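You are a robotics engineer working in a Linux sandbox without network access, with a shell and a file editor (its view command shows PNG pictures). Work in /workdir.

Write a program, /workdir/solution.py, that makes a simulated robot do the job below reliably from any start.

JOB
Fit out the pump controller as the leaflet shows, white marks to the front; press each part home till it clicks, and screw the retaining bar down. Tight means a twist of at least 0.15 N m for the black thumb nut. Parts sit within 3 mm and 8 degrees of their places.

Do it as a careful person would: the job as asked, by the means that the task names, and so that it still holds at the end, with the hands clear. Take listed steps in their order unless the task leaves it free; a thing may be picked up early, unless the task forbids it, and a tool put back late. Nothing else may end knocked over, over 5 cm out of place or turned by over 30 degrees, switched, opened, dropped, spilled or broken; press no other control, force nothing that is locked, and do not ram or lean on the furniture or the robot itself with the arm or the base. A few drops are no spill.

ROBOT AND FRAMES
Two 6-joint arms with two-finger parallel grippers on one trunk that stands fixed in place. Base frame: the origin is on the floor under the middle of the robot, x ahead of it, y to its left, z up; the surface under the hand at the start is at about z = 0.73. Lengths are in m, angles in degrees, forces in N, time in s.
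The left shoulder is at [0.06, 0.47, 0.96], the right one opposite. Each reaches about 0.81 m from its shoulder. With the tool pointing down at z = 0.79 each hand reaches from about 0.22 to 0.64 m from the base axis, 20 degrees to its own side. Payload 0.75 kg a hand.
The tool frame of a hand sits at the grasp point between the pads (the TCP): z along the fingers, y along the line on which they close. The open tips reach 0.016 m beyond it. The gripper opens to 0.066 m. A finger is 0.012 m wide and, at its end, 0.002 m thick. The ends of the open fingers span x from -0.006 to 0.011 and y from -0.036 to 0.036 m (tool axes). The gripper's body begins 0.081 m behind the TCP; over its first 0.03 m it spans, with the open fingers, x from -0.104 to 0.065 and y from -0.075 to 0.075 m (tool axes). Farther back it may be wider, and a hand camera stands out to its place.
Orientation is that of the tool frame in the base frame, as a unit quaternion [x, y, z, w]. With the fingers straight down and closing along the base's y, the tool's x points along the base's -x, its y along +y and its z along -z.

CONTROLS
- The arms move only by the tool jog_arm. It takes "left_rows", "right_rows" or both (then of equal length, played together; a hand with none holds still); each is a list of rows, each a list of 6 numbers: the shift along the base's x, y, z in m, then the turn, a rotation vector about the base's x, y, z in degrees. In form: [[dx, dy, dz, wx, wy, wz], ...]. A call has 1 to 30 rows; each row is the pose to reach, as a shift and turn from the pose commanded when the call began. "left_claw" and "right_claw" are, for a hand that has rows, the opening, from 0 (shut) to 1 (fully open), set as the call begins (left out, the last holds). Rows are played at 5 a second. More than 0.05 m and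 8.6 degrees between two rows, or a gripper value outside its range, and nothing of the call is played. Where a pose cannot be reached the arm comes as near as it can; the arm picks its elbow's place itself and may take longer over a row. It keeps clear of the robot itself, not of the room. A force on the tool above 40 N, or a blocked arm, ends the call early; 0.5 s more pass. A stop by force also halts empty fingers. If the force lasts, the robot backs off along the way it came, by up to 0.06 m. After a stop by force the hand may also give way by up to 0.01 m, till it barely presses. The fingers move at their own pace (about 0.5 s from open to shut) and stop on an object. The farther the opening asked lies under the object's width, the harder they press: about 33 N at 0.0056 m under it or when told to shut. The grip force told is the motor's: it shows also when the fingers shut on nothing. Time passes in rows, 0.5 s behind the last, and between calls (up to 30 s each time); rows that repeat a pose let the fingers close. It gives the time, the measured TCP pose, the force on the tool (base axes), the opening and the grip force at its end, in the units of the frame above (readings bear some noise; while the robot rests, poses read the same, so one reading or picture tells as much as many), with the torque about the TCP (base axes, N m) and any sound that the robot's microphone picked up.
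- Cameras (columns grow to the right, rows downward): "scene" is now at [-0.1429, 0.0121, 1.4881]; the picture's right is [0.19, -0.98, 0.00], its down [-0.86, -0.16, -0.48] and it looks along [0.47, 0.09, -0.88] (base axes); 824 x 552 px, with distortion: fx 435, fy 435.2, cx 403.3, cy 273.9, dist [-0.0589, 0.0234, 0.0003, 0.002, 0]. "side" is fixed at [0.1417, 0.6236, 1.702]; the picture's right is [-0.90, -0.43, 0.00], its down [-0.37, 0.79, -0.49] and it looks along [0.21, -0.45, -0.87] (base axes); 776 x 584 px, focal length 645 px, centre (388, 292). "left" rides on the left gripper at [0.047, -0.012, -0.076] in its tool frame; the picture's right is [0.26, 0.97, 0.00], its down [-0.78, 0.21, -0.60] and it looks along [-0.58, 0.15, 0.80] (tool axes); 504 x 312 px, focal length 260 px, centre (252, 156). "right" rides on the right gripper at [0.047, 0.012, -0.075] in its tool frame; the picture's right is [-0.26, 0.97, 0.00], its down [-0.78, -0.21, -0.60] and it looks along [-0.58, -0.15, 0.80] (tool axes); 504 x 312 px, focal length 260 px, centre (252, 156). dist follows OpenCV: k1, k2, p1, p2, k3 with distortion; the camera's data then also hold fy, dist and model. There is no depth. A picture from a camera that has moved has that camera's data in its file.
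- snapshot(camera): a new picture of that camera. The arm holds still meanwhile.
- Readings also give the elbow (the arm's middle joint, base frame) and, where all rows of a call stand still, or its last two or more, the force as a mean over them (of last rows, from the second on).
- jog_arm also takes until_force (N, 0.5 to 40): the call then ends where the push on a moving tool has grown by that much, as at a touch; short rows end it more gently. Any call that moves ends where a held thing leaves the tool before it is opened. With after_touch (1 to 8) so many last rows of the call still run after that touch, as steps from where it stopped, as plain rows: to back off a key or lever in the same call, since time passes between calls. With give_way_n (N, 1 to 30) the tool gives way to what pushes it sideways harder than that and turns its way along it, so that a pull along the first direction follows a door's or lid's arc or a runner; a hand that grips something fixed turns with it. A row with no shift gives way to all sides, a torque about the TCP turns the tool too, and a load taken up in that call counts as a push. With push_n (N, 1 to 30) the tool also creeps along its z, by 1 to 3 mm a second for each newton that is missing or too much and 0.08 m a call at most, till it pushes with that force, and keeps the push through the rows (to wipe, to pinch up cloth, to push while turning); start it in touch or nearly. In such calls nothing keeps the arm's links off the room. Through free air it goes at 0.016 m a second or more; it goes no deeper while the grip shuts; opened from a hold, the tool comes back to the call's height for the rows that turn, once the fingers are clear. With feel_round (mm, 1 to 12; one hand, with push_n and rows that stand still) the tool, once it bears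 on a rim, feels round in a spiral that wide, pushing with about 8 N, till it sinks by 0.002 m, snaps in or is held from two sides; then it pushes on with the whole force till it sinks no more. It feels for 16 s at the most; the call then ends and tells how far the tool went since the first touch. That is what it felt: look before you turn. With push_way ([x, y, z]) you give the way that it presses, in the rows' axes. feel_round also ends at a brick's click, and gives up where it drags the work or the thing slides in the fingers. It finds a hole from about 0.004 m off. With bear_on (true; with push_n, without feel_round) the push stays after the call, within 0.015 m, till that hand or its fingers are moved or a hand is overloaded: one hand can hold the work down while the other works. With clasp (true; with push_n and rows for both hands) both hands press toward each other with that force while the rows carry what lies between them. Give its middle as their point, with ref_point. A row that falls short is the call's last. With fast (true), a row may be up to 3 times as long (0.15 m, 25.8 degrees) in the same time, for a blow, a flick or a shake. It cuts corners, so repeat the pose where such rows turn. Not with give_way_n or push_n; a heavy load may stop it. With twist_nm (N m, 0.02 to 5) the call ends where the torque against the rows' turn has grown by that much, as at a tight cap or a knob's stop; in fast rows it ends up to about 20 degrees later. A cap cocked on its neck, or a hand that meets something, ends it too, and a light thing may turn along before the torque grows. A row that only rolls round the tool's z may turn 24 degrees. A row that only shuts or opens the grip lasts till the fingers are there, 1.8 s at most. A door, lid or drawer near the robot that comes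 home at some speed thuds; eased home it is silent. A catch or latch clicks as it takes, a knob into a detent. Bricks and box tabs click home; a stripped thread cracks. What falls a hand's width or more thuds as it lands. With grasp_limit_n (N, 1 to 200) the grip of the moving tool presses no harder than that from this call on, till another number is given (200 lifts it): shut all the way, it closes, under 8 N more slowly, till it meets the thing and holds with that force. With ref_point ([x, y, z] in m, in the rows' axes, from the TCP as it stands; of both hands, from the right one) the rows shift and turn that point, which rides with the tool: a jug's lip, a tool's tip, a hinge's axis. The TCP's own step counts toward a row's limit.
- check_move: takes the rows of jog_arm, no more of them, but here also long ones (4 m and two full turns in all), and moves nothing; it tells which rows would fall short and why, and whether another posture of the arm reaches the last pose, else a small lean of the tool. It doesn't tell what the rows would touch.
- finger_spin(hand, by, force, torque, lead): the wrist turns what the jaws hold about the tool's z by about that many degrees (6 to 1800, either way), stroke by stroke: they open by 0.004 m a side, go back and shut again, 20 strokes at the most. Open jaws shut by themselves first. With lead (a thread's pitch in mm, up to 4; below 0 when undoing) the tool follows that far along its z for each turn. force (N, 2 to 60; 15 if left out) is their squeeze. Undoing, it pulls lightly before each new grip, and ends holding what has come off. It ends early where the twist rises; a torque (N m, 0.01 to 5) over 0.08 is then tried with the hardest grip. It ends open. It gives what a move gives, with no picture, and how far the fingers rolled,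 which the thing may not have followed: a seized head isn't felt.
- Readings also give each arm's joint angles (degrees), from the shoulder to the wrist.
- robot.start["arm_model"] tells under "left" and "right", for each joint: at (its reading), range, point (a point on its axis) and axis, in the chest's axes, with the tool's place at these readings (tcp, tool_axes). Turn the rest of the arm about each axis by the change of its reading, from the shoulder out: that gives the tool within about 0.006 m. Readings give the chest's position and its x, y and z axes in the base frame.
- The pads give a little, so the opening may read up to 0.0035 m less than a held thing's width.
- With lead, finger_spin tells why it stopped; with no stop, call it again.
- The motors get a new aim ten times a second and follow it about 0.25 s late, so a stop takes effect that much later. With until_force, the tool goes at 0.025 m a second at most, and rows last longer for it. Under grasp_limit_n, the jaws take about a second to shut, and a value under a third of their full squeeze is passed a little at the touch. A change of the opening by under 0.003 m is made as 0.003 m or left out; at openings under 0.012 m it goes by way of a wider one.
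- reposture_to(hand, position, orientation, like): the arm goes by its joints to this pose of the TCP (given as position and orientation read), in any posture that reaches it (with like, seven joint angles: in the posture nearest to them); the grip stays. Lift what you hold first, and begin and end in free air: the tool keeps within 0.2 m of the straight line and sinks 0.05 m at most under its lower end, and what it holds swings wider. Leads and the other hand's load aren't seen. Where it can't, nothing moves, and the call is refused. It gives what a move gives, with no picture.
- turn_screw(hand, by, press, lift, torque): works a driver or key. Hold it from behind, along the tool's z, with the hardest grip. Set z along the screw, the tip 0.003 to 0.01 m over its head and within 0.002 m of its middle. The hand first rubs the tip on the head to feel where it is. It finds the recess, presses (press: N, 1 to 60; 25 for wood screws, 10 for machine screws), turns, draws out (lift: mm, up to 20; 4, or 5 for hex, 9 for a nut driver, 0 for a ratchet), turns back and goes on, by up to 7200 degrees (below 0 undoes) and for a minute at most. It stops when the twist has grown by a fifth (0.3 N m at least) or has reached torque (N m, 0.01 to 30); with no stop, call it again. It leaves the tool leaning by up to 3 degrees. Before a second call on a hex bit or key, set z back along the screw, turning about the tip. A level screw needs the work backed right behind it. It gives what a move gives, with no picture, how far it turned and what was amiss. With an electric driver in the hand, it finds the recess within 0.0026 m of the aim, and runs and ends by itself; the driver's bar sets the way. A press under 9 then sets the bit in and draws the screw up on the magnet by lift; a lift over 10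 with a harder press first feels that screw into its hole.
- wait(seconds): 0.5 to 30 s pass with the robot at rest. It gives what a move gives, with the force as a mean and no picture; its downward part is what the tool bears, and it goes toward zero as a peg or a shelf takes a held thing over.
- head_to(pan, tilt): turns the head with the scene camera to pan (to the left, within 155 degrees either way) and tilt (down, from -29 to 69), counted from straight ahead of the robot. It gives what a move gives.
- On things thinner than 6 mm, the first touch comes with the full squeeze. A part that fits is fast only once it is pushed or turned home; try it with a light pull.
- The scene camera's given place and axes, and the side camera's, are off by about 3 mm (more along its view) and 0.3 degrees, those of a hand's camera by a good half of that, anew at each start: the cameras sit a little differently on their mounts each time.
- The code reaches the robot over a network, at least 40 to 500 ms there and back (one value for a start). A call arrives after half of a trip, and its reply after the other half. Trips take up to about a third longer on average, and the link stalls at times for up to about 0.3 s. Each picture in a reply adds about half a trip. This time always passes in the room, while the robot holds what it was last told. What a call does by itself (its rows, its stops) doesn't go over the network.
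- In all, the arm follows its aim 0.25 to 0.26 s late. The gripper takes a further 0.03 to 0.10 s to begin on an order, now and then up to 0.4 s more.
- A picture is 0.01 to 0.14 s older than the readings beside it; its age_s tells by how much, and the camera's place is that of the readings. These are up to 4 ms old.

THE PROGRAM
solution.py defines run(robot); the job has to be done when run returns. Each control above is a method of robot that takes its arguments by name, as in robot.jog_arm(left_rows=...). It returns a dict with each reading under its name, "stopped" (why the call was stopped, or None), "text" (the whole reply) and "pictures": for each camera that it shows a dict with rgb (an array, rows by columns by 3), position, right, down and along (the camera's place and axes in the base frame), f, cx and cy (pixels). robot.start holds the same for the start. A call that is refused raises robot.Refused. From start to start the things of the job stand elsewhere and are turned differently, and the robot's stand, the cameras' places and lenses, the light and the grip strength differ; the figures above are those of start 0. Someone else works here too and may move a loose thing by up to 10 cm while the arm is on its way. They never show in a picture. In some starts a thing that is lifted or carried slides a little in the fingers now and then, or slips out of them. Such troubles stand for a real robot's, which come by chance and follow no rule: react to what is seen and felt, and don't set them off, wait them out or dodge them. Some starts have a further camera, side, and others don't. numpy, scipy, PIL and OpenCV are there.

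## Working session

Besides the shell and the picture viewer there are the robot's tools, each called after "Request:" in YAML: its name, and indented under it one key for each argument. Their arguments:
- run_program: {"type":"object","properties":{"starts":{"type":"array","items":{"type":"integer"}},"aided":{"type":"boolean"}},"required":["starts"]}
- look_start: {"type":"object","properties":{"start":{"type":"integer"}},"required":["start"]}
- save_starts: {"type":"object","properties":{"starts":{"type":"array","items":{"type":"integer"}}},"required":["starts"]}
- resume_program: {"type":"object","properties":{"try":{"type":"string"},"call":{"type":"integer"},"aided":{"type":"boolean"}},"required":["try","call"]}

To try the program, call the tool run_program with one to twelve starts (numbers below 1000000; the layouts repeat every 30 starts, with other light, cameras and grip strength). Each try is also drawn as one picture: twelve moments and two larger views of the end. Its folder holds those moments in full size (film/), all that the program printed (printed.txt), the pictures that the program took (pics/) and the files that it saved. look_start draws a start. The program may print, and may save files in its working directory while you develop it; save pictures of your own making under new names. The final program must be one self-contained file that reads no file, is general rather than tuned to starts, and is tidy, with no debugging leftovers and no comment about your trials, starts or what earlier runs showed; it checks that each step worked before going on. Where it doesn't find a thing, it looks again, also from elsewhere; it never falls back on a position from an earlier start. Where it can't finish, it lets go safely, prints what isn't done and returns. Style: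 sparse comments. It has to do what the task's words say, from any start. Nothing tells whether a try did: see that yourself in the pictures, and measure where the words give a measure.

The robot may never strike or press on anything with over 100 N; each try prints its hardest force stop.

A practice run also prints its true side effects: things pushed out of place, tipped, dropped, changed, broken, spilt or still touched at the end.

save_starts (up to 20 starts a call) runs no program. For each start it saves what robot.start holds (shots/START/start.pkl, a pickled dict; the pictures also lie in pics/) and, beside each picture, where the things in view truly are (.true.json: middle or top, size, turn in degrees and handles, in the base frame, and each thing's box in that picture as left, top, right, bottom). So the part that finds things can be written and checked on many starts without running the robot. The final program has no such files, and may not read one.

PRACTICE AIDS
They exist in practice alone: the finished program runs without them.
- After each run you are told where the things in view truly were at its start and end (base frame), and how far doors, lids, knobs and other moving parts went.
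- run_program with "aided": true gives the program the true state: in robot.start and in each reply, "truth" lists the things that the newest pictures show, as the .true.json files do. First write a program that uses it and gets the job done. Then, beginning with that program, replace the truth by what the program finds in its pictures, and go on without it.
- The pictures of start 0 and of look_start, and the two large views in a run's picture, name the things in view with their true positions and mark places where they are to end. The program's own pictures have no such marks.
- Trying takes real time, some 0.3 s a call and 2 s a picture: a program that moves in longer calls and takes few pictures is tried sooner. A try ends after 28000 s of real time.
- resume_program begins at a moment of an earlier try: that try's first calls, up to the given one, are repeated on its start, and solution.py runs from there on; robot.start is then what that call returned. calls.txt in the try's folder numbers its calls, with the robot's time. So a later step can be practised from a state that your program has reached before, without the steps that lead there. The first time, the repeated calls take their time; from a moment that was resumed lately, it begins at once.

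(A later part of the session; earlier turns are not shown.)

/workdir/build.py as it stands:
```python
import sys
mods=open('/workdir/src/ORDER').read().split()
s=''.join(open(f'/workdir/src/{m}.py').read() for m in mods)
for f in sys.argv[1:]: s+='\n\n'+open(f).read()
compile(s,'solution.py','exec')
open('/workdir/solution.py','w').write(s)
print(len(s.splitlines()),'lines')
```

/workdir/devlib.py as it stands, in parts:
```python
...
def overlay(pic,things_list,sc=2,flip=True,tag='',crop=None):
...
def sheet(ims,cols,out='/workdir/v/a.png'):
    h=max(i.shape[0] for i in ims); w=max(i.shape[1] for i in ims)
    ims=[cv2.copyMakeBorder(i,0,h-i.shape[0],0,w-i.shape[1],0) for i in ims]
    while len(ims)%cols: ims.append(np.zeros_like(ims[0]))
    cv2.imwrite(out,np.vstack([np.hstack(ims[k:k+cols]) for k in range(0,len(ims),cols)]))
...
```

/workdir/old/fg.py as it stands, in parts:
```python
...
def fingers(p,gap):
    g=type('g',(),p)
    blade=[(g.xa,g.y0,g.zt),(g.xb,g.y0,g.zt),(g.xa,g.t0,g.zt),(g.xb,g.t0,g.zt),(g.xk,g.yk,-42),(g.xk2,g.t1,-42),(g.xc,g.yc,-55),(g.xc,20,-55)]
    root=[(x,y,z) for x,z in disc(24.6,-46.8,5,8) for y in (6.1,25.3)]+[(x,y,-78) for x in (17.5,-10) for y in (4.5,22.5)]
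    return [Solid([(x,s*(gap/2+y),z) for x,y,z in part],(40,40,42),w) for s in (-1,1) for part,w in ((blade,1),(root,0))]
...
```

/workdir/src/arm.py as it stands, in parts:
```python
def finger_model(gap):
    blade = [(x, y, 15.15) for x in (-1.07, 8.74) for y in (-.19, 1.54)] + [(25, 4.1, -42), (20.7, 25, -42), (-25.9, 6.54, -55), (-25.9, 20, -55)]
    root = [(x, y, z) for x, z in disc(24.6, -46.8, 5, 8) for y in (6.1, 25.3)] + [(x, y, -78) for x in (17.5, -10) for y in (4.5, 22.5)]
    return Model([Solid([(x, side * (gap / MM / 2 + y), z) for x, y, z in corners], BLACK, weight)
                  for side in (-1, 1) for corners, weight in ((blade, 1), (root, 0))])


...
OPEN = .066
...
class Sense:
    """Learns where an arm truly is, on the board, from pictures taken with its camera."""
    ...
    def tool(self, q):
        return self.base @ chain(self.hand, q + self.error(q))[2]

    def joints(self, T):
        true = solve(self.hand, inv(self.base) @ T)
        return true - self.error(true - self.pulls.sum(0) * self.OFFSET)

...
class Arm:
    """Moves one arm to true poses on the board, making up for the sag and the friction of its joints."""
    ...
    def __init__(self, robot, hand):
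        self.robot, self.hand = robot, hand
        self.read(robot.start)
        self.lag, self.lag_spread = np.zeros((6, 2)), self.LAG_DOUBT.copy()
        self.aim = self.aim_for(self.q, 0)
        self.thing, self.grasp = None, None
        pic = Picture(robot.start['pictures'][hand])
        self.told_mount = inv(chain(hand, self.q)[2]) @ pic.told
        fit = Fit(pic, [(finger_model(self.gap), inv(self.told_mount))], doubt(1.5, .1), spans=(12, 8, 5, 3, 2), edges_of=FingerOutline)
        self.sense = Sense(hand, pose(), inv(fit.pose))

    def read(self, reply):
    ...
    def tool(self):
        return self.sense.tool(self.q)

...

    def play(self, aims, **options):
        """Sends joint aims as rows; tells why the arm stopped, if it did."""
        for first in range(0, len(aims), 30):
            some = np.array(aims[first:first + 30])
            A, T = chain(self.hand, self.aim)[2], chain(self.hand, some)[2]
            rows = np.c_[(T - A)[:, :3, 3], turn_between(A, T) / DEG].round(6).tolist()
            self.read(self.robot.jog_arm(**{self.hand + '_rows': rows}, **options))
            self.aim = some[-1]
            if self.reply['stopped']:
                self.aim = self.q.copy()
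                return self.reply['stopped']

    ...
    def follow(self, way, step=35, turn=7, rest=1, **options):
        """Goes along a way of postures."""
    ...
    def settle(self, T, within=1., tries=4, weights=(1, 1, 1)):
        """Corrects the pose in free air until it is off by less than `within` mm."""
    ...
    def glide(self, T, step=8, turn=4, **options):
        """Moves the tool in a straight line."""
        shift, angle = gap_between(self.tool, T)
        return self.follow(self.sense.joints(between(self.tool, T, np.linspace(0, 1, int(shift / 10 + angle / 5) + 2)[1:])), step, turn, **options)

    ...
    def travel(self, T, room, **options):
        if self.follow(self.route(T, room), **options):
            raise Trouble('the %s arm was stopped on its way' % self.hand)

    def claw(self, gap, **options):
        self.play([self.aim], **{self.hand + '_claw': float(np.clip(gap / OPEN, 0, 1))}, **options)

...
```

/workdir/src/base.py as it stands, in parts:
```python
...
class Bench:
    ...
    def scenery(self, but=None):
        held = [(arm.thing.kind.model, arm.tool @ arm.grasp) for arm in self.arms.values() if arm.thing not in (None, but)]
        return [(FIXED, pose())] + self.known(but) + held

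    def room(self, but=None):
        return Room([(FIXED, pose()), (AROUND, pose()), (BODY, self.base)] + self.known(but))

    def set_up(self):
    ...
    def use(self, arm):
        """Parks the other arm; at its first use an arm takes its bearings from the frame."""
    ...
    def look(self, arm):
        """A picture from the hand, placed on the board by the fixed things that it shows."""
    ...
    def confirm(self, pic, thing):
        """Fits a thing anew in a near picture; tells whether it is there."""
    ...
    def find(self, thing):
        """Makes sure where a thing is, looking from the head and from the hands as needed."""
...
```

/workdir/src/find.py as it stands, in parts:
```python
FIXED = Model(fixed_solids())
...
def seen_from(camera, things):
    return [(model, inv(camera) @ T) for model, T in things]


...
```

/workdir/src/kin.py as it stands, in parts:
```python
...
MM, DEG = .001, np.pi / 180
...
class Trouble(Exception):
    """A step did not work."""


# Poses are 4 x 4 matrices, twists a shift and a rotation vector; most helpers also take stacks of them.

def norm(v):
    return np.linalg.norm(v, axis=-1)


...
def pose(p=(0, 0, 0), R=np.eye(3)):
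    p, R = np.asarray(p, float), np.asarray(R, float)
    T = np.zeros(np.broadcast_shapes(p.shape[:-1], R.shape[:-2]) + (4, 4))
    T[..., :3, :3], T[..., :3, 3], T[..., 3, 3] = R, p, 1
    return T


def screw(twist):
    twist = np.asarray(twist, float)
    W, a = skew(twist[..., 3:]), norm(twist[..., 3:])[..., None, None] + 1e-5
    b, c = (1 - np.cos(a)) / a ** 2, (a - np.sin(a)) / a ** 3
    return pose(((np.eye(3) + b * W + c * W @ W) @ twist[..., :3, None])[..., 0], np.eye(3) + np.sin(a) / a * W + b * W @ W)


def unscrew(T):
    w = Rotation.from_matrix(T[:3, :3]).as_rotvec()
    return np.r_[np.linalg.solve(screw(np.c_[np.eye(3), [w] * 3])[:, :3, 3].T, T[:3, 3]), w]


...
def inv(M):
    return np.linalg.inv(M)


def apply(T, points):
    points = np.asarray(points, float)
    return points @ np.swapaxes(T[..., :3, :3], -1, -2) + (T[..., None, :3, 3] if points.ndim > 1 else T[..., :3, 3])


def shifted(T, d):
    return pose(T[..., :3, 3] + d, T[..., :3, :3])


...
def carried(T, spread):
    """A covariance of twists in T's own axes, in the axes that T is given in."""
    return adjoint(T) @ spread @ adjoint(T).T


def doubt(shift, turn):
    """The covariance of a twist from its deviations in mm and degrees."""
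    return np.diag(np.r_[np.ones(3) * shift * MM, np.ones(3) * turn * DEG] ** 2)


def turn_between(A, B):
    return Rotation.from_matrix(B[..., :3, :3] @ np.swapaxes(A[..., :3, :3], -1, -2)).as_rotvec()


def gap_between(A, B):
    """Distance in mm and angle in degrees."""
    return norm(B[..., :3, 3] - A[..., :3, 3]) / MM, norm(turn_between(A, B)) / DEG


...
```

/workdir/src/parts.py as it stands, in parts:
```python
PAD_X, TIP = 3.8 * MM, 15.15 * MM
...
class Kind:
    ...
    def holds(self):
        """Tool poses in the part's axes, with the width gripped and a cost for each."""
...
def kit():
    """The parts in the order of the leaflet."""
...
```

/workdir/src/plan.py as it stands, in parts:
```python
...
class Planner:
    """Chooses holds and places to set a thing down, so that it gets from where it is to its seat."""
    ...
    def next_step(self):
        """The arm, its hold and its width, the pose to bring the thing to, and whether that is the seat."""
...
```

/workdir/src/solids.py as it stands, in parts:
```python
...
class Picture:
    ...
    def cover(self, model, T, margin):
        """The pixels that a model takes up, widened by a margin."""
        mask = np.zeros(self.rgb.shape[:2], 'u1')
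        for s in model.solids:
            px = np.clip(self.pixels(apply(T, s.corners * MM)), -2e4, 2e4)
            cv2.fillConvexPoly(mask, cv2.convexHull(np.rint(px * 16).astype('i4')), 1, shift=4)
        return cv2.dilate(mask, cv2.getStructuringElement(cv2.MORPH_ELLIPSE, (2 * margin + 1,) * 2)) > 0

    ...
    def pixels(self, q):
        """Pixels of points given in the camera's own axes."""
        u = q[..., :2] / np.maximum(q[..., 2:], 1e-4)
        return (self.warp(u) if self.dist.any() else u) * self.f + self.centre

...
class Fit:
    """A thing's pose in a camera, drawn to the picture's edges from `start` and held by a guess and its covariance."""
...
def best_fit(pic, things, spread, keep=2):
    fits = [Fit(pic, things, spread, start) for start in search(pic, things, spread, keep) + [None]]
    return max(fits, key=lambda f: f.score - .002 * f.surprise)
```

```bash
cd /workdir && cat > src/work.py <<'EOF'


def backed(T, distance):
    return shifted(T, -distance * T[:3, 2])


class Handler(Bench):
    """Picks things up and sets them down."""

    def pick(self, arm, thing, hold, width):
        """Grips and lifts a thing; where it is not as expected, only what is known of it changes."""
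        self.use(arm)
        planned, gap = thing.pose, min(width + thing.kind.spare, OPEN)
        arm.travel(backed(planned @ hold, BACK_OFF), self.room(), claw=max(gap, .05))
        if not self.confirm(self.look(arm), thing):
            thing.pose = None
            return
        if gap_between(planned @ hold, thing.pose @ hold)[0] > 6 or gap_between(planned, thing.pose)[1] > 6:
            return
        T = thing.pose @ hold
        arm.glide(backed(T, .022), claw=gap)
        arm.settle(backed(T, .022), 1.5, 2)
        arm.glide(T, step=6)
        arm.settle(T, 1.5, 1)
        off = unscrew(inv(T) @ arm.tool)
        arm.claw(0)
        if not -5 * MM < arm.gap - width < 1.5 * MM:
            self.let_go(arm, thing, gap)
            return
        arm.thing, arm.grasp, arm.width, thing.pose = thing, inv(hold @ screw(off * [1, 0, 1, 0, 1, 0])), width, None
        arm.glide(shifted(arm.tool, Z * thing.kind.lift))
        self.study(arm)

    def study(self, arm):
        """Measures how the thing sits in the fingers; tells by how far (mm) it has moved in them."""
        thing, before = arm.thing, arm.grasp
        pic = self.look(arm)
        things = [(thing.kind.model, inv(arm.sense.mount) @ before)] + seen_from(pic.place, self.scenery(thing))
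        pads = inv(before) @ pose([PAD_X, 0, .01])
        firm = Fit(pic, things, carried(pads, doubt([.6, .4, .6], [.7, .8, .7])), spans=(5, 3, 2))
        loose = best_fit(pic, things, carried(pads, doubt([4, .5, 4], [2, 9, 2])))
        fit = self.last_fit = firm if firm.score - .003 * firm.surprise > loose.score - .05 else loose
        self.both = firm, loose
        if arm.gap < arm.width - 7 * MM:
            arm.thing = None
            raise Lost()
        arm.grasp = arm.sense.mount @ fit.pose
        return norm(apply(arm.grasp, thing.kind.model.corners) - apply(before, thing.kind.model.corners)).max() / MM

    def let_go(self, arm, thing, gap):
        """Opens the fingers, backs off and looks where the thing is now."""
        arm.claw(gap)
        if arm.thing:
            arm.thing, thing.pose = None, arm.tool @ arm.grasp
        arm.glide(backed(arm.tool, BACK_OFF))
        if not self.confirm(self.look(arm), thing):
            thing.pose = None

    def set_down(self, arm, P):
        thing = arm.thing
        arm.travel(shifted(P, Z * thing.kind.lift) @ inv(arm.grasp), self.room())
        if self.study(arm) > 3:
            return
        T = P @ inv(arm.grasp)
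        arm.glide(shifted(T, Z * .005))
        arm.settle(shifted(T, Z * .005), 1.2, 2)
        arm.glide(shifted(T, -Z * .0015), step=2.5)
        self.let_go(arm, thing, min(arm.width + thing.kind.spare, OPEN))
EOF
python - <<'EOF'
s=open('/workdir/src/kin.py').read()
s=s.replace('''    """A step did not work."""
''','''    """A step did not work."""


class Lost(Exception):
    """The thing has left the fingers."""
''')
open('/workdir/src/kin.py','w').write(s)
s=open('/workdir/src/arm.py').read()
s=s.replace('''    def play(self, aims, **options):
        """Sends joint aims as rows; tells why the arm stopped, if it did."""
''','''    def play(self, aims, claw=None, **options):
        """Sends joint aims as rows; tells why the arm stopped, if it did."""
        if claw is not None:
            options[self.hand + '_claw'] = float(np.clip(claw / OPEN, 0, 1))
''')
s=s.replace("        self.play([self.aim], **{self.hand + '_claw': float(np.clip(gap / OPEN, 0, 1))}, **options)","        self.play([self.aim], claw=gap, **options)")
s=s.replace("self.thing, self.grasp = None, None","self.thing, self.grasp, self.width = None, None, 0")
open('/workdir/src/arm.py','w').write(s)
EOF
echo "kin solids place arm parts find base plan work" > src/ORDER
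cat > x/dev.py <<'EOF'
import pickle, time, traceback, base64, zlib, copy
np.set_printoptions(suppress=True,linewidth=200,precision=2)
class Spy:
    def __init__(s, r): s.r=r; s.start=r.start; s.Refused=r.Refused; s.calls=[]; s.lastpic=None; s.n0=0; s.truth=r.start.get('truth')
    @property
    def n(s): return s.n0+len(s.calls)
    def __getattr__(s, n):
        def f(**k):
            try: a=getattr(s.r,n)(**k)
            except s.r.Refused as e:
                s.calls.append((n,k,{'refused':str(e)})); log('REFUSED',n,str(e)[:150]); raise
            if n=='snapshot': s.lastpic=dict(a['pictures'][k['camera']],cam=k['camera'])
            if 'truth' in a: s.truth=a['truth']
            s.calls.append((n,k,{x:v for x,v in a.items() if x not in('pictures','truth')}))
            if a.get('stopped'): log('stopped',a['stopped'])
            return a
        return f
D=type('D',(),{})(); D.lines=[]; D.pics=[]; D.points={}; D.extra=[]
def log(*a):
    D.lines.append('%4d %4.0f '%(D.spy.n,time.time()-D.t0)+' '.join(('%.2f'%x if isinstance(x,(float,np.floating)) else str(x)) for x in a))
def tw(A,B): return np.round(unscrew(inv(A)@B)/np.r_[[MM]*3,[DEG]*3],1)
def err(A,B): return np.round(np.r_[(B-A)[:3,3]/MM,turn_between(A,B)/DEG],1)
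def state(b):
    return dict(n=D.spy.n,base=b.base,busy=b.busy and b.busy.hand,
      things=[{k:v for k,v in vars(t).items() if k not in('kind','stands')} for t in b.things],
      arms={h:dict({k:v for k,v in vars(a).items() if k not in('robot','sense','thing','reply')},sense=vars(a.sense),thing=a.thing and b.things.index(a.thing)) for h,a in b.arms.items()})
def checkpoint(b,tag):
    D.points[D.spy.n]=(tag,pickle.dumps(state(b))); log('## point',tag)
def restore(cls,spy,blob):
    s=pickle.loads(zlib.decompress(base64.b64decode(blob))); b=cls.__new__(cls); b.robot=spy; b.base=s['base']; b.things=kit(); b.arms={}; spy.n0=s['n']
    for t,v in zip(b.things,s['things']): v.pop('seat',0) if t.look!='amber' else 0; vars(t).update(v)
    for h,v in s['arms'].items():
        a=Arm.__new__(Arm); vars(a).update(v); a.robot=spy; a.sense=Sense.__new__(Sense); vars(a.sense).update(v['sense']); a.thing=None if v['thing'] is None else b.things[v['thing']]; a.reply=spy.start; b.arms[h]=a
    b.busy=b.arms.get(s['busy']); return b
def wrap(cls,name,after):
    f=getattr(cls,name)
    def g(self,*a,**k):
        r=f(self,*a,**k); after(self,r,*a,**k); return r
    setattr(cls,name,g)
def keep(b,pic,arm=None):
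    d=dict(D.spy.lastpic); d['rgb']=cv2.imencode('.jpg',np.ascontiguousarray(d['rgb'][...,2::-1]),[1,96,cv2.IMWRITE_JPEG_SAMPLING_FACTOR,cv2.IMWRITE_JPEG_SAMPLING_FACTOR_444])[1]
    D.pics.append(dict(d,n=D.spy.n,place=pic.place,spread=pic.spread,cast=pic.cast,mount=arm and arm.sense.mount,gap=arm and arm.gap,tag='',show=[],poses=[t.pose for t in b.things],base=b.base))
def a_look(b,pic,arm):
    keep(b,pic,arm); f=pic.fit
    if not pic.placed or f.surprise>12: log('  look p%d'%(len(D.pics)-1),pic.placed,f.score,f.length,f.surprise)
def a_confirm(b,ok,pic,t):
    f=b.last_fit; D.pics[-1]['show'].append((b.things.index(t),f.on_board)); D.pics[-1]['tag']+=' conf'
    log('  confirm p%d'%(len(D.pics)-1),t.name,ok,f.score,f.colour,f.merit,np.round(apply(f.on_board,t.kind.centre)/MM,1),'up',f.on_board[2,:3].round(2))
def a_study(b,moved,arm):
    f,l=b.both; D.pics[-1]['show'].append((b.things.index(arm.thing),D.pics[-1]['place']@b.last_fit.pose)); D.pics[-1]['tag']+=' study'
    log('  study p%d'%(len(D.pics)-1),'firm' if b.last_fit is f else 'LOOSE',f.score,f.surprise,l.score,'moved',moved,'loose-firm',tw(f.pose,l.pose),'gap %.1f'%(arm.gap/MM))
def a_plan(p,r):
    count,total,path,grips,it=p.report; H=len(p.holds); prev=p.thing.pose; d=[]
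    for (seat,T),g in zip(path,grips):
        h=p.holds[g%H]; tl=lambda A:-1 if A is None else np.arccos(-(A@h)[2,2])/DEG
        d.append('%s w%.0f c%.1f %.0f>%.0f(%s)'%('LR'[g//H],p.widths[g%H]/MM,p.costs[g%H],tl(prev),tl(T),'seat' if seat else '%d,%d %s'%(T[0,3]/MM,T[1,3]/MM,'up' if T[2,2]>.9 else 'ly'))); prev=T
    log('plan',p.thing.name,count,total,*d)
wrap(Bench,'look',a_look); wrap(Bench,'overview',lambda b,pic:keep(b,pic)); wrap(Bench,'confirm',a_confirm); wrap(Handler,'study',a_study); wrap(Planner,'next_step',a_plan)
BLOB=None
def begin(robot,cls):
    D.spy=Spy(robot); D.t0=time.time()
    if BLOB: return restore(cls,D.spy,BLOB)
    b=cls(D.spy); b.set_up(); log('set up',b.base[:3,3],[t.name for t in b.things if t.pose is None]); return b
def end():
    open('log.txt','w').write('\n'.join(D.lines)+'\n')
    pickle.dump(dict(pics=D.pics,points=D.points,calls=D.spy.calls,n0=D.spy.n0,extra=D.extra),open('dev.pkl','wb'))
    print(D.spy.n,'calls',round(time.time()-D.t0),'s')
EOF
cat > x/e1.py <<'EOF'
def ready(b,t):
    for k in range(12):
        try:
            if not any(a.thing for a in b.arms.values()): b.find(t)
            arm,hold,width,P,seat=Planner(b,t).next_step()
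            if not arm.thing: b.pick(arm,t,hold,width); log('picked',arm.thing is not None,arm.gap/MM,arm.grip)
            elif not seat: b.set_down(arm,P)
            else: return arm
        except Lost: log('LOST')
def run(robot):
    try:
        b=begin(robot,Handler)
        for t in b.things:
            if not t.stands: b.find(t)
        checkpoint(b,'surveyed')
        for t in b.things[:1]:
            arm=ready(b,t); checkpoint(b,'ready '+t.name)
            above=shifted(t.seat,Z*.014)
            arm.travel(shifted(above,Z*.01)@inv(arm.grasp),b.room()); b.study(arm)
            arm.glide(above@inv(arm.grasp)); b.study(arm)
            for k in range(3):
                log('err',err(above,arm.tool@arm.grasp)); arm.settle(above@inv(arm.grasp),.4,1,(1,1,.3))
            b.study(arm); log('err',err(above,arm.tool@arm.grasp))
            checkpoint(b,'above '+t.name)
            for z in (10,7,4,0,-6,-12,-20,-30):
                goal=arm.sense.joints(shifted(t.seat,Z*z*MM)@inv(arm.grasp))
                arm.follow([goal],step=2)
                log(z,err(t.seat,arm.tool@arm.grasp),arm.force,arm.torque,((arm.aim-arm.q)/DEG).round(2),[l for l in arm.reply['text'].split('\n') if 'sound' in l or 'click' in l])
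            log(arm.reply['text'])
            b.study(arm)
    except Exception: log(traceback.format_exc())
    end()
EOF
python build.py x/dev.py x/e1.py
```

```text
1415 lines
```

Request:
run_program:
  starts: [0,4,14]

```text
start 0: the program ran to its end; ended at 105 s after 48 calls; force stops 0; side effects: none; picture: runs/014_start0/film.png
truly, at the start (base frame, m): retaining bar middle [0.287, 0.41, 0.756], turned -90.0 degrees; red plug-in card middle [0.417, 0.364, 0.793], turned -90.0 degrees; yellow plug-in card middle [0.417, 0.499, 0.793], turned -90.0 degrees; blue plug-in card middle [0.417, 0.411, 0.793], turned 90.0 degrees; black plug-in card middle [0.417, 0.319, 0.793], turned -90.0 degrees; orange plug-in card middle [0.417, 0.454, 0.793], turned -90.0 degrees; supply module middle [0.32, -0.301, 0.76], turned -42.0 degrees; amber relay middle [0.338, -0.108, 0.75], turned 18.0 degrees; amber relay middle [0.241, -0.135, 0.75], turned -10.0 degrees; green terminal plug middle [0.292, -0.118, 0.748], turned 179.0 degrees; grey terminal plug middle [0.305, -0.164, 0.748], turned 92.0 degrees; black thumb nut middle [0.254, -0.039, 0.747], turned 102.0 degrees; black thumb nut middle [0.263, 0.069, 0.747], turned 46.0 degrees; controller frame middle [0.392, 0.1, 0.807], turned -90.0 degrees; controller kit board middle [0.362, 0.1, 0.745], turned -90.0 degrees; controller leaflet middle [0.707, 0.328, 0.863], turned -90.0 degrees
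truly, at the end (base frame, m): retaining bar middle [0.287, 0.41, 0.756], turned -90.0 degrees; red plug-in card middle [0.417, 0.364, 0.793], turned -90.0 degrees; yellow plug-in card middle [0.417, 0.499, 0.793], turned -90.0 degrees; blue plug-in card middle [0.417, 0.411, 0.793], turned 90.0 degrees; black plug-in card middle [0.417, 0.319, 0.793], turned -90.0 degrees; orange plug-in card middle [0.417, 0.454, 0.793], turned -90.0 degrees; supply module middle [0.32, -0.301, 0.76], turned -42.0 degrees; amber relay middle [0.338, -0.108, 0.75], turned 18.0 degrees; amber relay middle [0.241, -0.135, 0.75], turned -10.0 degrees; green terminal plug middle [0.233, 0.114, 0.755], turned -178.0 degrees; grey terminal plug middle [0.305, -0.164, 0.748], turned 92.0 degrees; black thumb nut middle [0.254, -0.039, 0.747], turned 102.0 degrees; black thumb nut middle [0.263, 0.069, 0.747], turned 46.0 degrees; controller kit board middle [0.362, 0.1, 0.745], turned -90.0 degrees; controller frame middle [0.392, 0.1, 0.807], turned -90.0 degrees
48 calls 132 s

start 4: the program ran to its end; ended at 169 s after 87 calls; force stops 2, the hardest at 43 N; side effects: rack green is still touched; picture: runs/014_start4/film.png
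truly, at the start (base frame, m): retaining bar middle [0.287, 0.41, 0.756], turned -90.0 degrees; red plug-in card middle [0.417, 0.364, 0.793], turned -90.0 degrees; yellow plug-in card middle [0.417, 0.499, 0.793], turned -90.0 degrees; blue plug-in card middle [0.417, 0.411, 0.793], turned 90.0 degrees; black plug-in card middle [0.417, 0.319, 0.793], turned -90.0 degrees; orange plug-in card middle [0.417, 0.454, 0.793], turned -90.0 degrees; supply module middle [0.371, -0.352, 0.758], turned -90.0 degrees; amber relay middle [0.456, -0.175, 0.75], turned -105.0 degrees; amber relay middle [0.382, -0.266, 0.75], turned -112.0 degrees; green terminal plug middle [0.277, -0.076, 0.748], turned -146.0 degrees; grey terminal plug middle [0.402, -0.131, 0.748], turned 123.0 degrees; black thumb nut middle [0.314, -0.178, 0.747], turned 71.0 degrees; black thumb nut middle [0.254, -0.224, 0.747], turned -110.0 degrees; controller frame middle [0.392, 0.1, 0.807], turned -90.0 degrees; controller kit board middle [0.362, 0.1, 0.745], turned -90.0 degrees; controller leaflet middle [0.707, 0.328, 0.863], turned -90.0 degrees
truly, at the end (base frame, m): retaining bar middle [0.287, 0.41, 0.756], turned -90.0 degrees; red plug-in card middle [0.417, 0.363, 0.793], turned -90.0 degrees; yellow plug-in card middle [0.417, 0.498, 0.793], turned -90.0 degrees; blue plug-in card middle [0.417, 0.411, 0.793], turned 90.0 degrees; black plug-in card middle [0.417, 0.318, 0.793], turned -90.0 degrees; orange plug-in card middle [0.417, 0.453, 0.793], turned -90.0 degrees; supply module middle [0.371, -0.352, 0.758], turned -90.0 degrees; amber relay middle [0.456, -0.175, 0.75], turned -105.0 degrees; amber relay middle [0.382, -0.266, 0.75], turned -112.0 degrees; green terminal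 plug middle [0.338, 0.024, 0.785], turned -90.0 degrees; grey terminal plug middle [0.402, -0.131, 0.748], turned 123.0 degrees; black thumb nut middle [0.314, -0.178, 0.747], turned 71.0 degrees; black thumb nut middle [0.254, -0.224, 0.747], turned -110.0 degrees; controller frame middle [0.392, 0.1, 0.807], turned -90.0 degrees; controller kit board middle [0.362, 0.1, 0.745], turned -90.0 degrees
87 calls 211 s

start 14: the program ran to its end; ended at 143 s after 69 calls; force stops 2, the hardest at 44 N; side effects: rack green is still touched; picture: runs/014_start14/film.png
truly, at the start (base frame, m): retaining bar middle [0.287, 0.51, 0.756], turned -90.0 degrees; red plug-in card middle [0.417, 0.464, 0.793], turned -90.0 degrees; yellow plug-in card middle [0.417, 0.599, 0.793], turned -90.0 degrees; blue plug-in card middle [0.417, 0.511, 0.793], turned 90.0 degrees; black plug-in card middle [0.417, 0.419, 0.793], turned -90.0 degrees; orange plug-in card middle [0.417, 0.554, 0.793], turned -90.0 degrees; supply module middle [0.521, -0.164, 0.76], turned 19.0 degrees; amber relay middle [0.243, 0.06, 0.75], turned 96.0 degrees; amber relay middle [0.42, -0.076, 0.75], turned 25.0 degrees; green terminal plug middle [0.271, 0.001, 0.748], turned 29.0 degrees; grey terminal plug middle [0.298, -0.091, 0.748], turned 40.0 degrees; black thumb nut middle [0.354, -0.06, 0.747], turned 69.0 degrees; black thumb nut middle [0.436, -0.003, 0.747], turned -154.0 degrees; controller frame middle [0.392, 0.2, 0.807], turned -90.0 degrees; controller kit board middle [0.362, 0.2, 0.745], turned -90.0 degrees
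truly, at the end (base frame, m): retaining bar middle [0.287, 0.51, 0.756], turned -90.0 degrees; red plug-in card middle [0.417, 0.464, 0.793], turned -90.0 degrees; yellow plug-in card middle [0.417, 0.599, 0.793], turned -90.0 degrees; blue plug-in card middle [0.417, 0.511, 0.793], turned 90.0 degrees; black plug-in card middle [0.417, 0.419, 0.793], turned -90.0 degrees; orange plug-in card middle [0.417, 0.554, 0.793], turned -90.0 degrees; supply module middle [0.521, -0.164, 0.76], turned 19.0 degrees; amber relay middle [0.243, 0.06, 0.75], turned 96.0 degrees; amber relay middle [0.42, -0.076, 0.75], turned 25.0 degrees; green terminal plug middle [0.339, 0.125, 0.783], turned -90.0 degrees; grey terminal plug middle [0.299, -0.091, 0.748], turned 40.0 degrees; black thumb nut middle [0.354, -0.06, 0.747], turned 69.0 degrees; black thumb nut middle [0.436, -0.003, 0.747], turned -154.0 degrees; controller frame middle [0.392, 0.2, 0.807], turned -90.0 degrees; controller kit board middle [0.362, 0.2, 0.745], turned -90.0 degrees
69 calls 180 s
```

```bash
cd /workdir && for s in 0 4 14; do echo "=== $s"; cut -c1-220 runs/014_start$s/log.txt; done
cat > pv.py <<'EOF'
from devlib import *
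# pv.py run cols scale [cropmm] idx...   (idx like 5 or 3-9)
def load(run): return pickle.load(open(f'/workdir/runs/{run}/dev.pkl','rb'))
def getpic(d):
    d=dict(d); d['rgb']=cv2.imdecode(d['rgb'],1)[...,::-1].copy(); p=Picture(d); p.place,p.spread,p.cast=d['place'],d['spread'],d['cast']
    if d['mount'] is not None: p.hidden=p.cover(finger_model(d['gap']),inv(d['mount']),4)
    return p
if __name__=='__main__':
    K=kit(); ims=[]; cols,sc,crop=int(sys.argv[1]),float(sys.argv[2]),int(sys.argv[3])
    for a in sys.argv[4:]:
        if 'start' in a: R=load(a); name=a; continue
        r=[int(x) for x in a.split('-')]
        for k in range(r[0],min(r[-1]+1,len(R['pics']))):
            d=R['pics'][k]; p=getpic(d); shown={i:T for i,T in d['show']}
            others=[(K[i].kind.model,T) for i,T in enumerate(d['poses']) if T is not None and i not in shown]
            L=[seen_from(p.place,[(K[i].kind.model,T),(FIXED,pose())]+others) for i,T in shown.items()][-1:]
            if sc>0: L.append(seen_from(p.place,[(FIXED,pose())]+others+[(K[i].kind.model,T) for i,T in shown.items()]))
            c=None
            if crop and shown:
                i,T=d['show'][-1]; c=(np.clip(p.pixels(apply(inv(p.place)@T,K[i].kind.centre)),0,p.size),crop)
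            ims.append(overlay(p,L,sc=abs(sc),flip=d['cam']!='scene',crop=c,tag=f'{name[4:]} p{k} n{d["n"]}'+d['tag']))
    sheet(ims,cols)
EOF
```

```text
=== 0
   5   23 set up [-0.39 -0.1  -0.74] []
  11   41   confirm p3 rear relay True 0.77 0.62 1.08 [ -54.3 -209.8   10.8] up [ 1. -0. -0.]
  11   42   confirm p3 green plug True 0.65 0.74 0.98 [-100.4 -215.5    8.1] up [ 1.    0.01 -0.03]
  13   48   confirm p4 grey plug True 0.70 0.80 1.10 [ -85.1 -264.2    8. ] up [ 1. -0. -0.]
  15   52   confirm p5 front relay True 0.77 0.47 1.01 [-152.2 -236.2   10.7] up [ 1.  0. -0.]
  17   58   confirm p6 supply module True 0.74 0.63 1.06 [ -71.7 -402.5   19.4] up [-0. -1. -0.]
  19   63   confirm p7 left thumb nut True 0.76 0.34 0.93 [-138.3 -138.7    6.6] up [-0.  0.  1.]
  21   66   confirm p8 right thumb nut True 0.75 0.31 0.91 [-128.7  -30.8    6.5] up [0. 0. 1.]
  21   66 ## point surveyed
  21   67 plan green plug 700 14.96 R w31 c2.5 31>60(36,-340 up) R w31 c0.0 5>5(seat)
  23   72   confirm p9 green plug True 0.60 0.78 0.99 [-100.3 -215.6    8.1] up [ 1.    0.01 -0.02]
  29   83   study p10 LOOSE 0.52 1.70 0.58 moved 2.14 loose-firm [ 0.5 -0.   0.2  0.2  3.1  0.1] gap 29.8
  29   83 picked True 29.80 33.20
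  29   84 plan green plug 700 8.13 R w31 c0.0 -1>57(-133,2 up) L w31 c0.0 0>0(seat)
  31   93   study p11 firm 0.79 0.58 0.81 moved 0.48 loose-firm [-1.3  0.1 -0.6  0.  -4.6 -0.3] gap 29.8
  33   95 REFUSED reposture_to it found no way there; nothing moved
  35   97 REFUSED reposture_to it found no way there; nothing moved
  40  107   confirm p12 green plug False 0.13 0.24 0.21 [-137.1   25.7   54.1] up [-0.09 -0.06  0.99]
  48  128   confirm p16 green plug True 0.64 0.77 1.02 [-162.3   14.9   15.4] up [0. 1. 0.]
  48  132 Traceback (most recent call last):
  File "solution.py", line 1400, in run
    arm=ready(b,t); checkpoint(b,'ready '+t.name)
  File "solution.py", line 1388, in ready
    arm,hold,width,P,seat=Planner(b,t).next_step()
                          ~~~~~~~~~~~~~~~~~~~~~~^^
  File "solution.py", line 1352, in g
    r=f(self,*a,**k); after(self,r,*a,**k); return r
  File "solution.py", line 1227, in next_step
    raise Trouble('no way to bring it to its place was found')
<run_path>.Trouble: no way to bring it to its place was found

=== 4
   5   23 set up [-0.39 -0.1  -0.74] []
  11   41   confirm p3 green plug True 0.57 0.80 0.97 [-117.1 -174.     8. ] up [1. 0. 0.]
  13   46   confirm p4 grey plug True 0.79 0.91 1.25 [  12.1 -229.4    8. ] up [ 1. -0. -0.]
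  15   50   confirm p5 rear relay True 0.76 0.50 1.01 [ -11.  -365.7   10.6] up [ 1.  0. -0.]
  17   55   confirm p6 front relay True 0.67 0.66 1.00 [  62.5 -275.1   10.7] up [ 1.  0. -0.]
  19   60   confirm p7 supply module True 0.73 0.81 1.13 [ -20.2 -452.6   17.6] up [-0.14 -0.98  0.16]
  21   64   confirm p8 left thumb nut True 0.65 0.37 0.84 [-138.9 -324.7    6.6] up [-0.  0.  1.]
  23   67   confirm p9 right thumb nut True 0.76 0.54 1.03 [ -78.3 -278.4    6.6] up [ 0. -0.  1.]
  23   67 ## point surveyed
  23   72 plan green plug 1500 20.44 R w31 c0.6 0>0(-121,-238 ly) R w31 c0.6 30>60(-138,-67 up) L w31 c0.0 0>0(seat)
  25   78   confirm p10 green plug True 0.58 0.77 0.96 [-117.3 -174.3    8.1] up [ 1. -0. -0.]
  32   86   study p11 firm 0.62 1.16 0.63 moved 0.56 loose-firm [ 0.4  0.   0.3 -0.4  0.2 -0. ] gap 29.7
  32   86 picked True 29.70 33.30
  32   91 plan green plug 1500 18.70 R w31 c0.0 -1>0(-97,-222 ly) R w31 c0.6 30>60(-138,-68 up) L w31 c0.0 0>0(seat)
  34  101   study p12 firm 0.58 0.03 0.59 moved 0.10 loose-firm [ 0.1 -0.   0.   0.4  0.  -0.3] gap 29.7
  40  109   confirm p13 green plug True 0.56 0.72 0.92 [ -94.4 -230.5    8.4] up [ 1.    0.01 -0.  ]
  40  110 plan green plug 700 12.32 R w31 c0.6 30>60(-120,-207 up) R w31 c0.0 5>5(seat)
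  42  116   confirm p14 green plug True 0.55 0.57 0.83 [ -94.4 -230.4    8.4] up [ 1.    0.01 -0.  ]
  48  123   study p15 LOOSE 0.40 0.10 0.54 moved 0.61 loose-firm [ 0.5 -0.1  0.2 -0.1 -0.1  0.1] gap 29.7
  48  123 picked True 29.70 33.40
  48  124 plan green plug 700 8.55 R w31 c0.0 -1>60(-148,-62 up) L w31 c0.0 0>0(seat)
  50  132   study p16 LOOSE 0.78 3.58 0.83 moved 2.21 loose-firm [-1.   0.1 -0.1  0.1  0.  -0.1] gap 29.7
  57  142   confirm p17 green plug True 0.71 0.49 0.96 [-147.3  -61.6   15.8] up [-0.01 -0.    1.  ]
  57  142 plan green plug 0 1.24 L w31 c0.0 0>0(seat)
  64  157   confirm p20 green plug True 0.55 0.73 0.92 [-146.7  -62.8   15.8] up [-0.01 -0.    1.  ]
  70  164   study p21 firm 0.67 1.83 0.66 moved 0.80 loose-firm [ 0.2  0.1 -0.8  0.3  1.2  0.2] gap 29.7
  70  164 picked True 29.70 32.90
  70  164 plan green plug 0 0.60 L w31 c0.0 -1>1(seat)
  70  164 ## point ready green plug
  72  169   study p22 firm 0.37 0.55 0.36 moved 0.27 loose-firm [ 0.1  0.1 -0.9  0.1  1.7 -0.1] gap 29.7
  74  173   study p23 firm 0.38 0.43 0.35 moved 0.24 loose-firm [ 0.1  0.  -0.7  0.1  1.3 -0. ] gap 29.7
  74  173 err [-0.8  0.6 -0.8 -0.3  0.4  0. ]
  75  175 err [-0.1  0.7 -1.3  0.3  0.1  0. ]
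  76  176 err [-0.5 -0.3 -1.   0.1  0.1  0. ]
  78  179   study p24 firm 0.32 0.15 0.32 moved 0.10 loose-firm [ 0.1  0.  -0.6  0.1  1.  -0. ] gap 29.7
  78  179 err [-0.9 -0.5 -0.4 -0.1  0.3  0.1]
  78  179 ## point above green plug
  79  182 10 [ 0.1  0.5  9.   0.2  0.2 -0. ] [-0.4  0.3  2.6] [0.21 0.2  0.03] [-0.08 -0.64  0.22  0.14 -0.51 -0.32] []
  80  184 7 [-0.1 -0.9  7.2 -0.3 -0.  -0.1] [ 1.3 -1.6  4.1] [0.2  0.15 0.  ] [-0.09 -0.34 -0.11  0.16  0.06 -0.34] []
  81  186 4 [ 0.1 -0.8  6.8 -0.1 -0.  -0.1] [-6.  11.9  7.8] [-0.18  0.   -0.03] [ 0.01 -0.2  -0.15  0.12 -0.52 -0.35] []
  82  189 0 [ 0.3 -0.9  6.7 -0.2 -0.  -0.2] [-0.9  2.8 16.1] [ 0.3   0.39 -0.05] [-0.01  0.22  0.26  0.15 -0.92 -0.48] []
  83  192 -6 [ 0.4 -1.   6.5 -0.4 -0.2 -0.3] [-8.2 14.2 23.1] [-0.11  0.19 -0.1 ] [-0.02  1.07  0.03  0.16 -1.22 -0.61] []
  84  198 -12 [ 1.1 -1.   5.8 -0.5 -0.2 -0.3] [-8.2 13.8 28.3] [ 0.35  0.52 -0.1 ] [-0.07  1.59  0.15  0.12 -1.8  -0.61] []
  85  203 stopped stopped in row 14 (left hand): the force on the tool passed its limit at 40 N (the readings are from after the stop); the commanded pose is now the measured one
  85  203 -20 [ 0.7 -0.5  5.5 -0.5 -0.1  0. ] [-3.1  4.6 -0.8] [-0.2  -0.09  0.04] [0. 0. 0. 0. 0. 0.] []
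  86  210 stopped stopped in row 16 (left hand): the force on the tool passed its limit at 43 N (the readings are from after the stop); the commanded pose is now the measured one
  86  210 -30 [ 1.9 -0.6  4.8 -0.7 -0.6  0.1] [-0.7  0.8  2.7] [-0.09 -0.06  0.01] [0. 0. 0. 0. 0. 0.] []
  86  210 time: 168.5
left_position: [0.3406, 0.0227, 0.7977]
left_orientation: [0.008, 1.0, -0.019, 0.021]
left_force: [-0.7, 0.8, 2.7]
left_ft_torque: [-0.09, -0.06, 0.01]
left_finger_gap: 0.0299
left_grip_force: 32.3
left_joint angles: [58.2, 43.8, 0.0, 73.6, -0.9, 59.5, 57.6]
left_elbow: [0.192, 0.2572, 1.1351]
right_position: [0.2436, -0.558, 1.0827]
right_orientation: [0.007, 1.0, -0.002, 0.004]
right_force: [-0.6, 1.1, 0.0]
right_ft_torque: [0.06, 0.02, 0.03]
right_finger_gap: 0.0418
right_grip_force: 0.1
right_joint angles: [-25.5, -29.6, 0.0, 113.4, -0.1, 95.7, -24.8]
right_elbow: [-0.0269, -0.4291, 1.2501]
left joints allow a turn about the tool's z of: [230.0, -110.0]
chest position: [-0.0001, -0.0001, 0.9601]
chest axes: [[1.0, -0.0001, 0.0001], [0.0001, 1.0, -0.0001], [-0.0001, 0.0001, 1.0]]
head pan, tilt: [7.2, 64.8]
stops so far: 2, the hardest at 43 N
stopped in row 16 (left hand): the force on the tool passed its limit at 43 N (the readings are from after the stop); the commanded pose is now the measured one
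  87  211   study p25 LOOSE 0.16 0.11 0.47 moved 4.74 loose-firm [ 1.5 -0.1 -3.8  0.  -5.9  0.4] gap 29.9
=== 14
   5   28 set up [-0.39 -0.2  -0.74] []
  11   49   confirm p3 green plug True 0.62 0.82 1.03 [-119.5 -201.3    8.1] up [ 1.  0. -0.]
  18   64   confirm p6 right thumb nut True 0.70 0.68 1.04 [ -37.9 -260.1    6.5] up [0. 0. 1.]
  18   65   confirm p6 grey plug True 0.72 0.92 1.14 [ -92.1 -293.1    8.6] up [ 1.   -0.02 -0.04]
  20   70   confirm p7 rear relay True 0.75 0.51 1.01 [  29.3 -277.8   10.7] up [ 1. -0. -0.]
  22   77   confirm p8 front relay True 0.73 0.46 0.96 [-148.  -139.2   10.8] up [ 1. -0. -0.]
  24   83   confirm p9 supply module True 0.81 0.71 1.16 [ 129.8 -364.8   20.6] up [ 0. -1. -0.]
  26   87   confirm p10 left thumb nut True 0.66 0.65 0.98 [  44.6 -203.     6.5] up [ 0. -0.  1.]
  26   87 ## point surveyed
  26   88 plan green plug 700 12.00 R w31 c0.6 35>55(-122,-218 up) L w31 c0.0 5>5(seat)
  28   92   confirm p11 green plug True 0.60 0.60 0.90 [-119.9 -201.2    8.3] up [ 1.  0. -0.]
  34  101   study p12 firm 0.53 2.59 0.55 moved 0.98 loose-firm [-0.1  0.  -0.   0.2 -2.2 -0.3] gap 29.8
  34  101 picked True 29.80 32.90
  34  103 plan green plug 700 8.13 R w31 c0.0 -1>55(-121,-227 up) L w31 c0.0 5>5(seat)
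  36  112   study p13 firm 0.73 2.71 0.75 moved 0.86 loose-firm [-0.7  0.1 -0.  -0.   2.3  0.2] gap 29.8
  43  119   confirm p14 green plug True 0.73 0.54 0.96 [-123.2 -225.6   15.8] up [-0.03  0.    1.  ]
  43  120 plan green plug 0 1.30 L w31 c0.0 3>5(seat)
  46  128   confirm p15 green plug True 0.56 0.70 0.91 [-123.  -226.    15.8] up [-0.03 -0.    1.  ]
  52  135   study p16 firm 0.63 1.10 0.63 moved 0.62 loose-firm [ 0.3  0.1 -0.5  0.3  0.1  0.2] gap 29.8
  52  135 picked True 29.80 33.20
  52  135 plan green plug 0 0.53 L w31 c0.0 -1>5(seat)
  52  135 ## point ready green plug
  54  140   study p17 LOOSE 0.35 0.08 0.44 moved 5.28 loose-firm [ 1.4  0.1 -3.8  0.4 -9.1  0.3] gap 29.8
  56  145   study p18 firm 0.45 0.28 0.45 moved 0.27 loose-firm [ 0.4 -0.1 -0.9  0.1 -0.4  0.1] gap 29.8
  56  145 err [ 0.6 -0.5 -0.6 -0.1 -0.4 -0.1]
  57  147 err [ 0.5 -0.6  0.2 -0.1  0.  -0.3]
  58  148 err [ 0.3  0.2 -0.7 -0.1 -0.1  0.2]
  60  151   study p19 firm 0.42 0.06 0.44 moved 0.13 loose-firm [-0.7  0.   0.1 -0.   2.   0.2] gap 29.8
  60  151 err [ 0.   0.2 -0.3 -0.   0.   0.3]
  60  151 ## point above green plug
  61  154 10 [-0.3  0.8  8.8  0.2  0.2 -0.2] [-1.   1.5  2.3] [ 0.19  0.09 -0.05] [-0.15 -0.44 -0.05  0.15 -0.26 -0.24] []
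  62  156 7 [ 0.1  0.4  6.6  0.1  0.2 -0.3] [-0.4  1.2  3.3] [ 0.22  0.03 -0.07] [-0.15 -0.44  0.03  0.03 -0.31 -0.4 ] []
  63  158 4 [ 0.1  0.1  3.6  0.1  0.1 -0.3] [ 0.7 -0.3  2.2] [ 0.15  0.03 -0.06] [-0.13 -0.42 -0.01  0.03 -0.23 -0.45] []
  64  160 0 [ 0.2 -0.   2.7  0.   0.1 -0.3] [-1.5  1.3  9.2] [ 0.25  0.14 -0.04] [-0.04 -0.06  0.06  0.07 -0.62 -0.42] []
  65  163 -6 [ 0.4 -0.1  2.7 -0.1  0.1 -0.3] [-4.1  5.6 22.2] [ 0.46  0.39 -0.05] [-0.17  0.71  0.13  0.06 -1.35 -0.45] []
  66  167 -12 [ 2.5 -0.4 -0.3 -0.3 -0.1  0.5] [-3.5  6.4 26.6] [0.29 0.34 0.06] [-0.38  1.04  0.23  0.12 -1.44  0.12] []
  67  173 stopped stopped in row 11 (left hand): the force on the tool passed its limit at 44 N (the readings are from after the stop); the commanded pose is now the measured one
  67  173 -20 [ 2.6 -0.2 -1.1 -0.3 -0.3  0.6] [-0.1 -0.1 -0.3] [-0.14 -0.09  0.01] [0. 0. 0. 0. 0. 0.] []
  68  179 stopped stopped in row 14 (left hand): the force on the tool passed its limit at 43 N (the readings are from after the stop); the commanded pose is now the measured one
  68  179 -30 [ 2.7 -0.3 -1.3 -0.5 -0.4  0.6] [-1.9  2.4  0.8] [-0.14 -0.01  0.01] [0. 0. 0. 0. 0. 0.] []
  68  179 time: 142.5
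left_position: [0.3468, 0.1294, 0.7951]
left_orientation: [0.007, 0.999, 0.008, -0.045]
left_force: [-1.9, 2.4, 0.8]
left_ft_torque: [-0.14, -0.01, 0.01]
left_finger_gap: 0.0298
left_grip_force: 33.5
left_joint angles: [48.4, 34.5, 0.0, 92.2, 3.9, 57.5, 45.3]
left_elbow: [0.2051, 0.3061, 1.1732]
right_position: [0.2493, -0.5562, 1.0823]
right_orientation: [0.011, 1.0, 0.012, 0.003]
right_force: [-0.1, -1.0, 1.3]
right_ft_torque: [0.06, 0.13, 0.06]
right_finger_gap: 0.0418
right_grip_force: 0.1
right_joint angles: [-25.8, -28.3, 0.0, 112.6, 1.4, 95.9, -24.4]
right_elbow: [-0.0209, -0.4309, 1.2519]
left joints allow a turn about the tool's z of: [220.0, -130.0]
chest position: [-0.0002, 0.0002, 0.9598]
chest axes: [[1.0, 0.0, 0.0], [0.0, 1.0, 0.0], [0.0, 0.0, 1.0]]
head pan, tilt: [20.8, 45.6]
stops so far: 2, the hardest at 44 N
stopped in row 14 (left hand): the force on the tool passed its limit at 43 N (the readings are from after the stop); the commanded pose is now the measured one
  69  180   study p20 LOOSE 0.40 0.68 0.46 moved 3.57 loose-firm [-2.3 -0.   2.  -0.4  4.6  0.4] gap 29.8
```

```bash
cd /workdir && python pv.py 3 1.25 0 014_start0 9-12 014_start4 13 15-17 22 25 014_start14 17 20
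```

```text
(no output)
```

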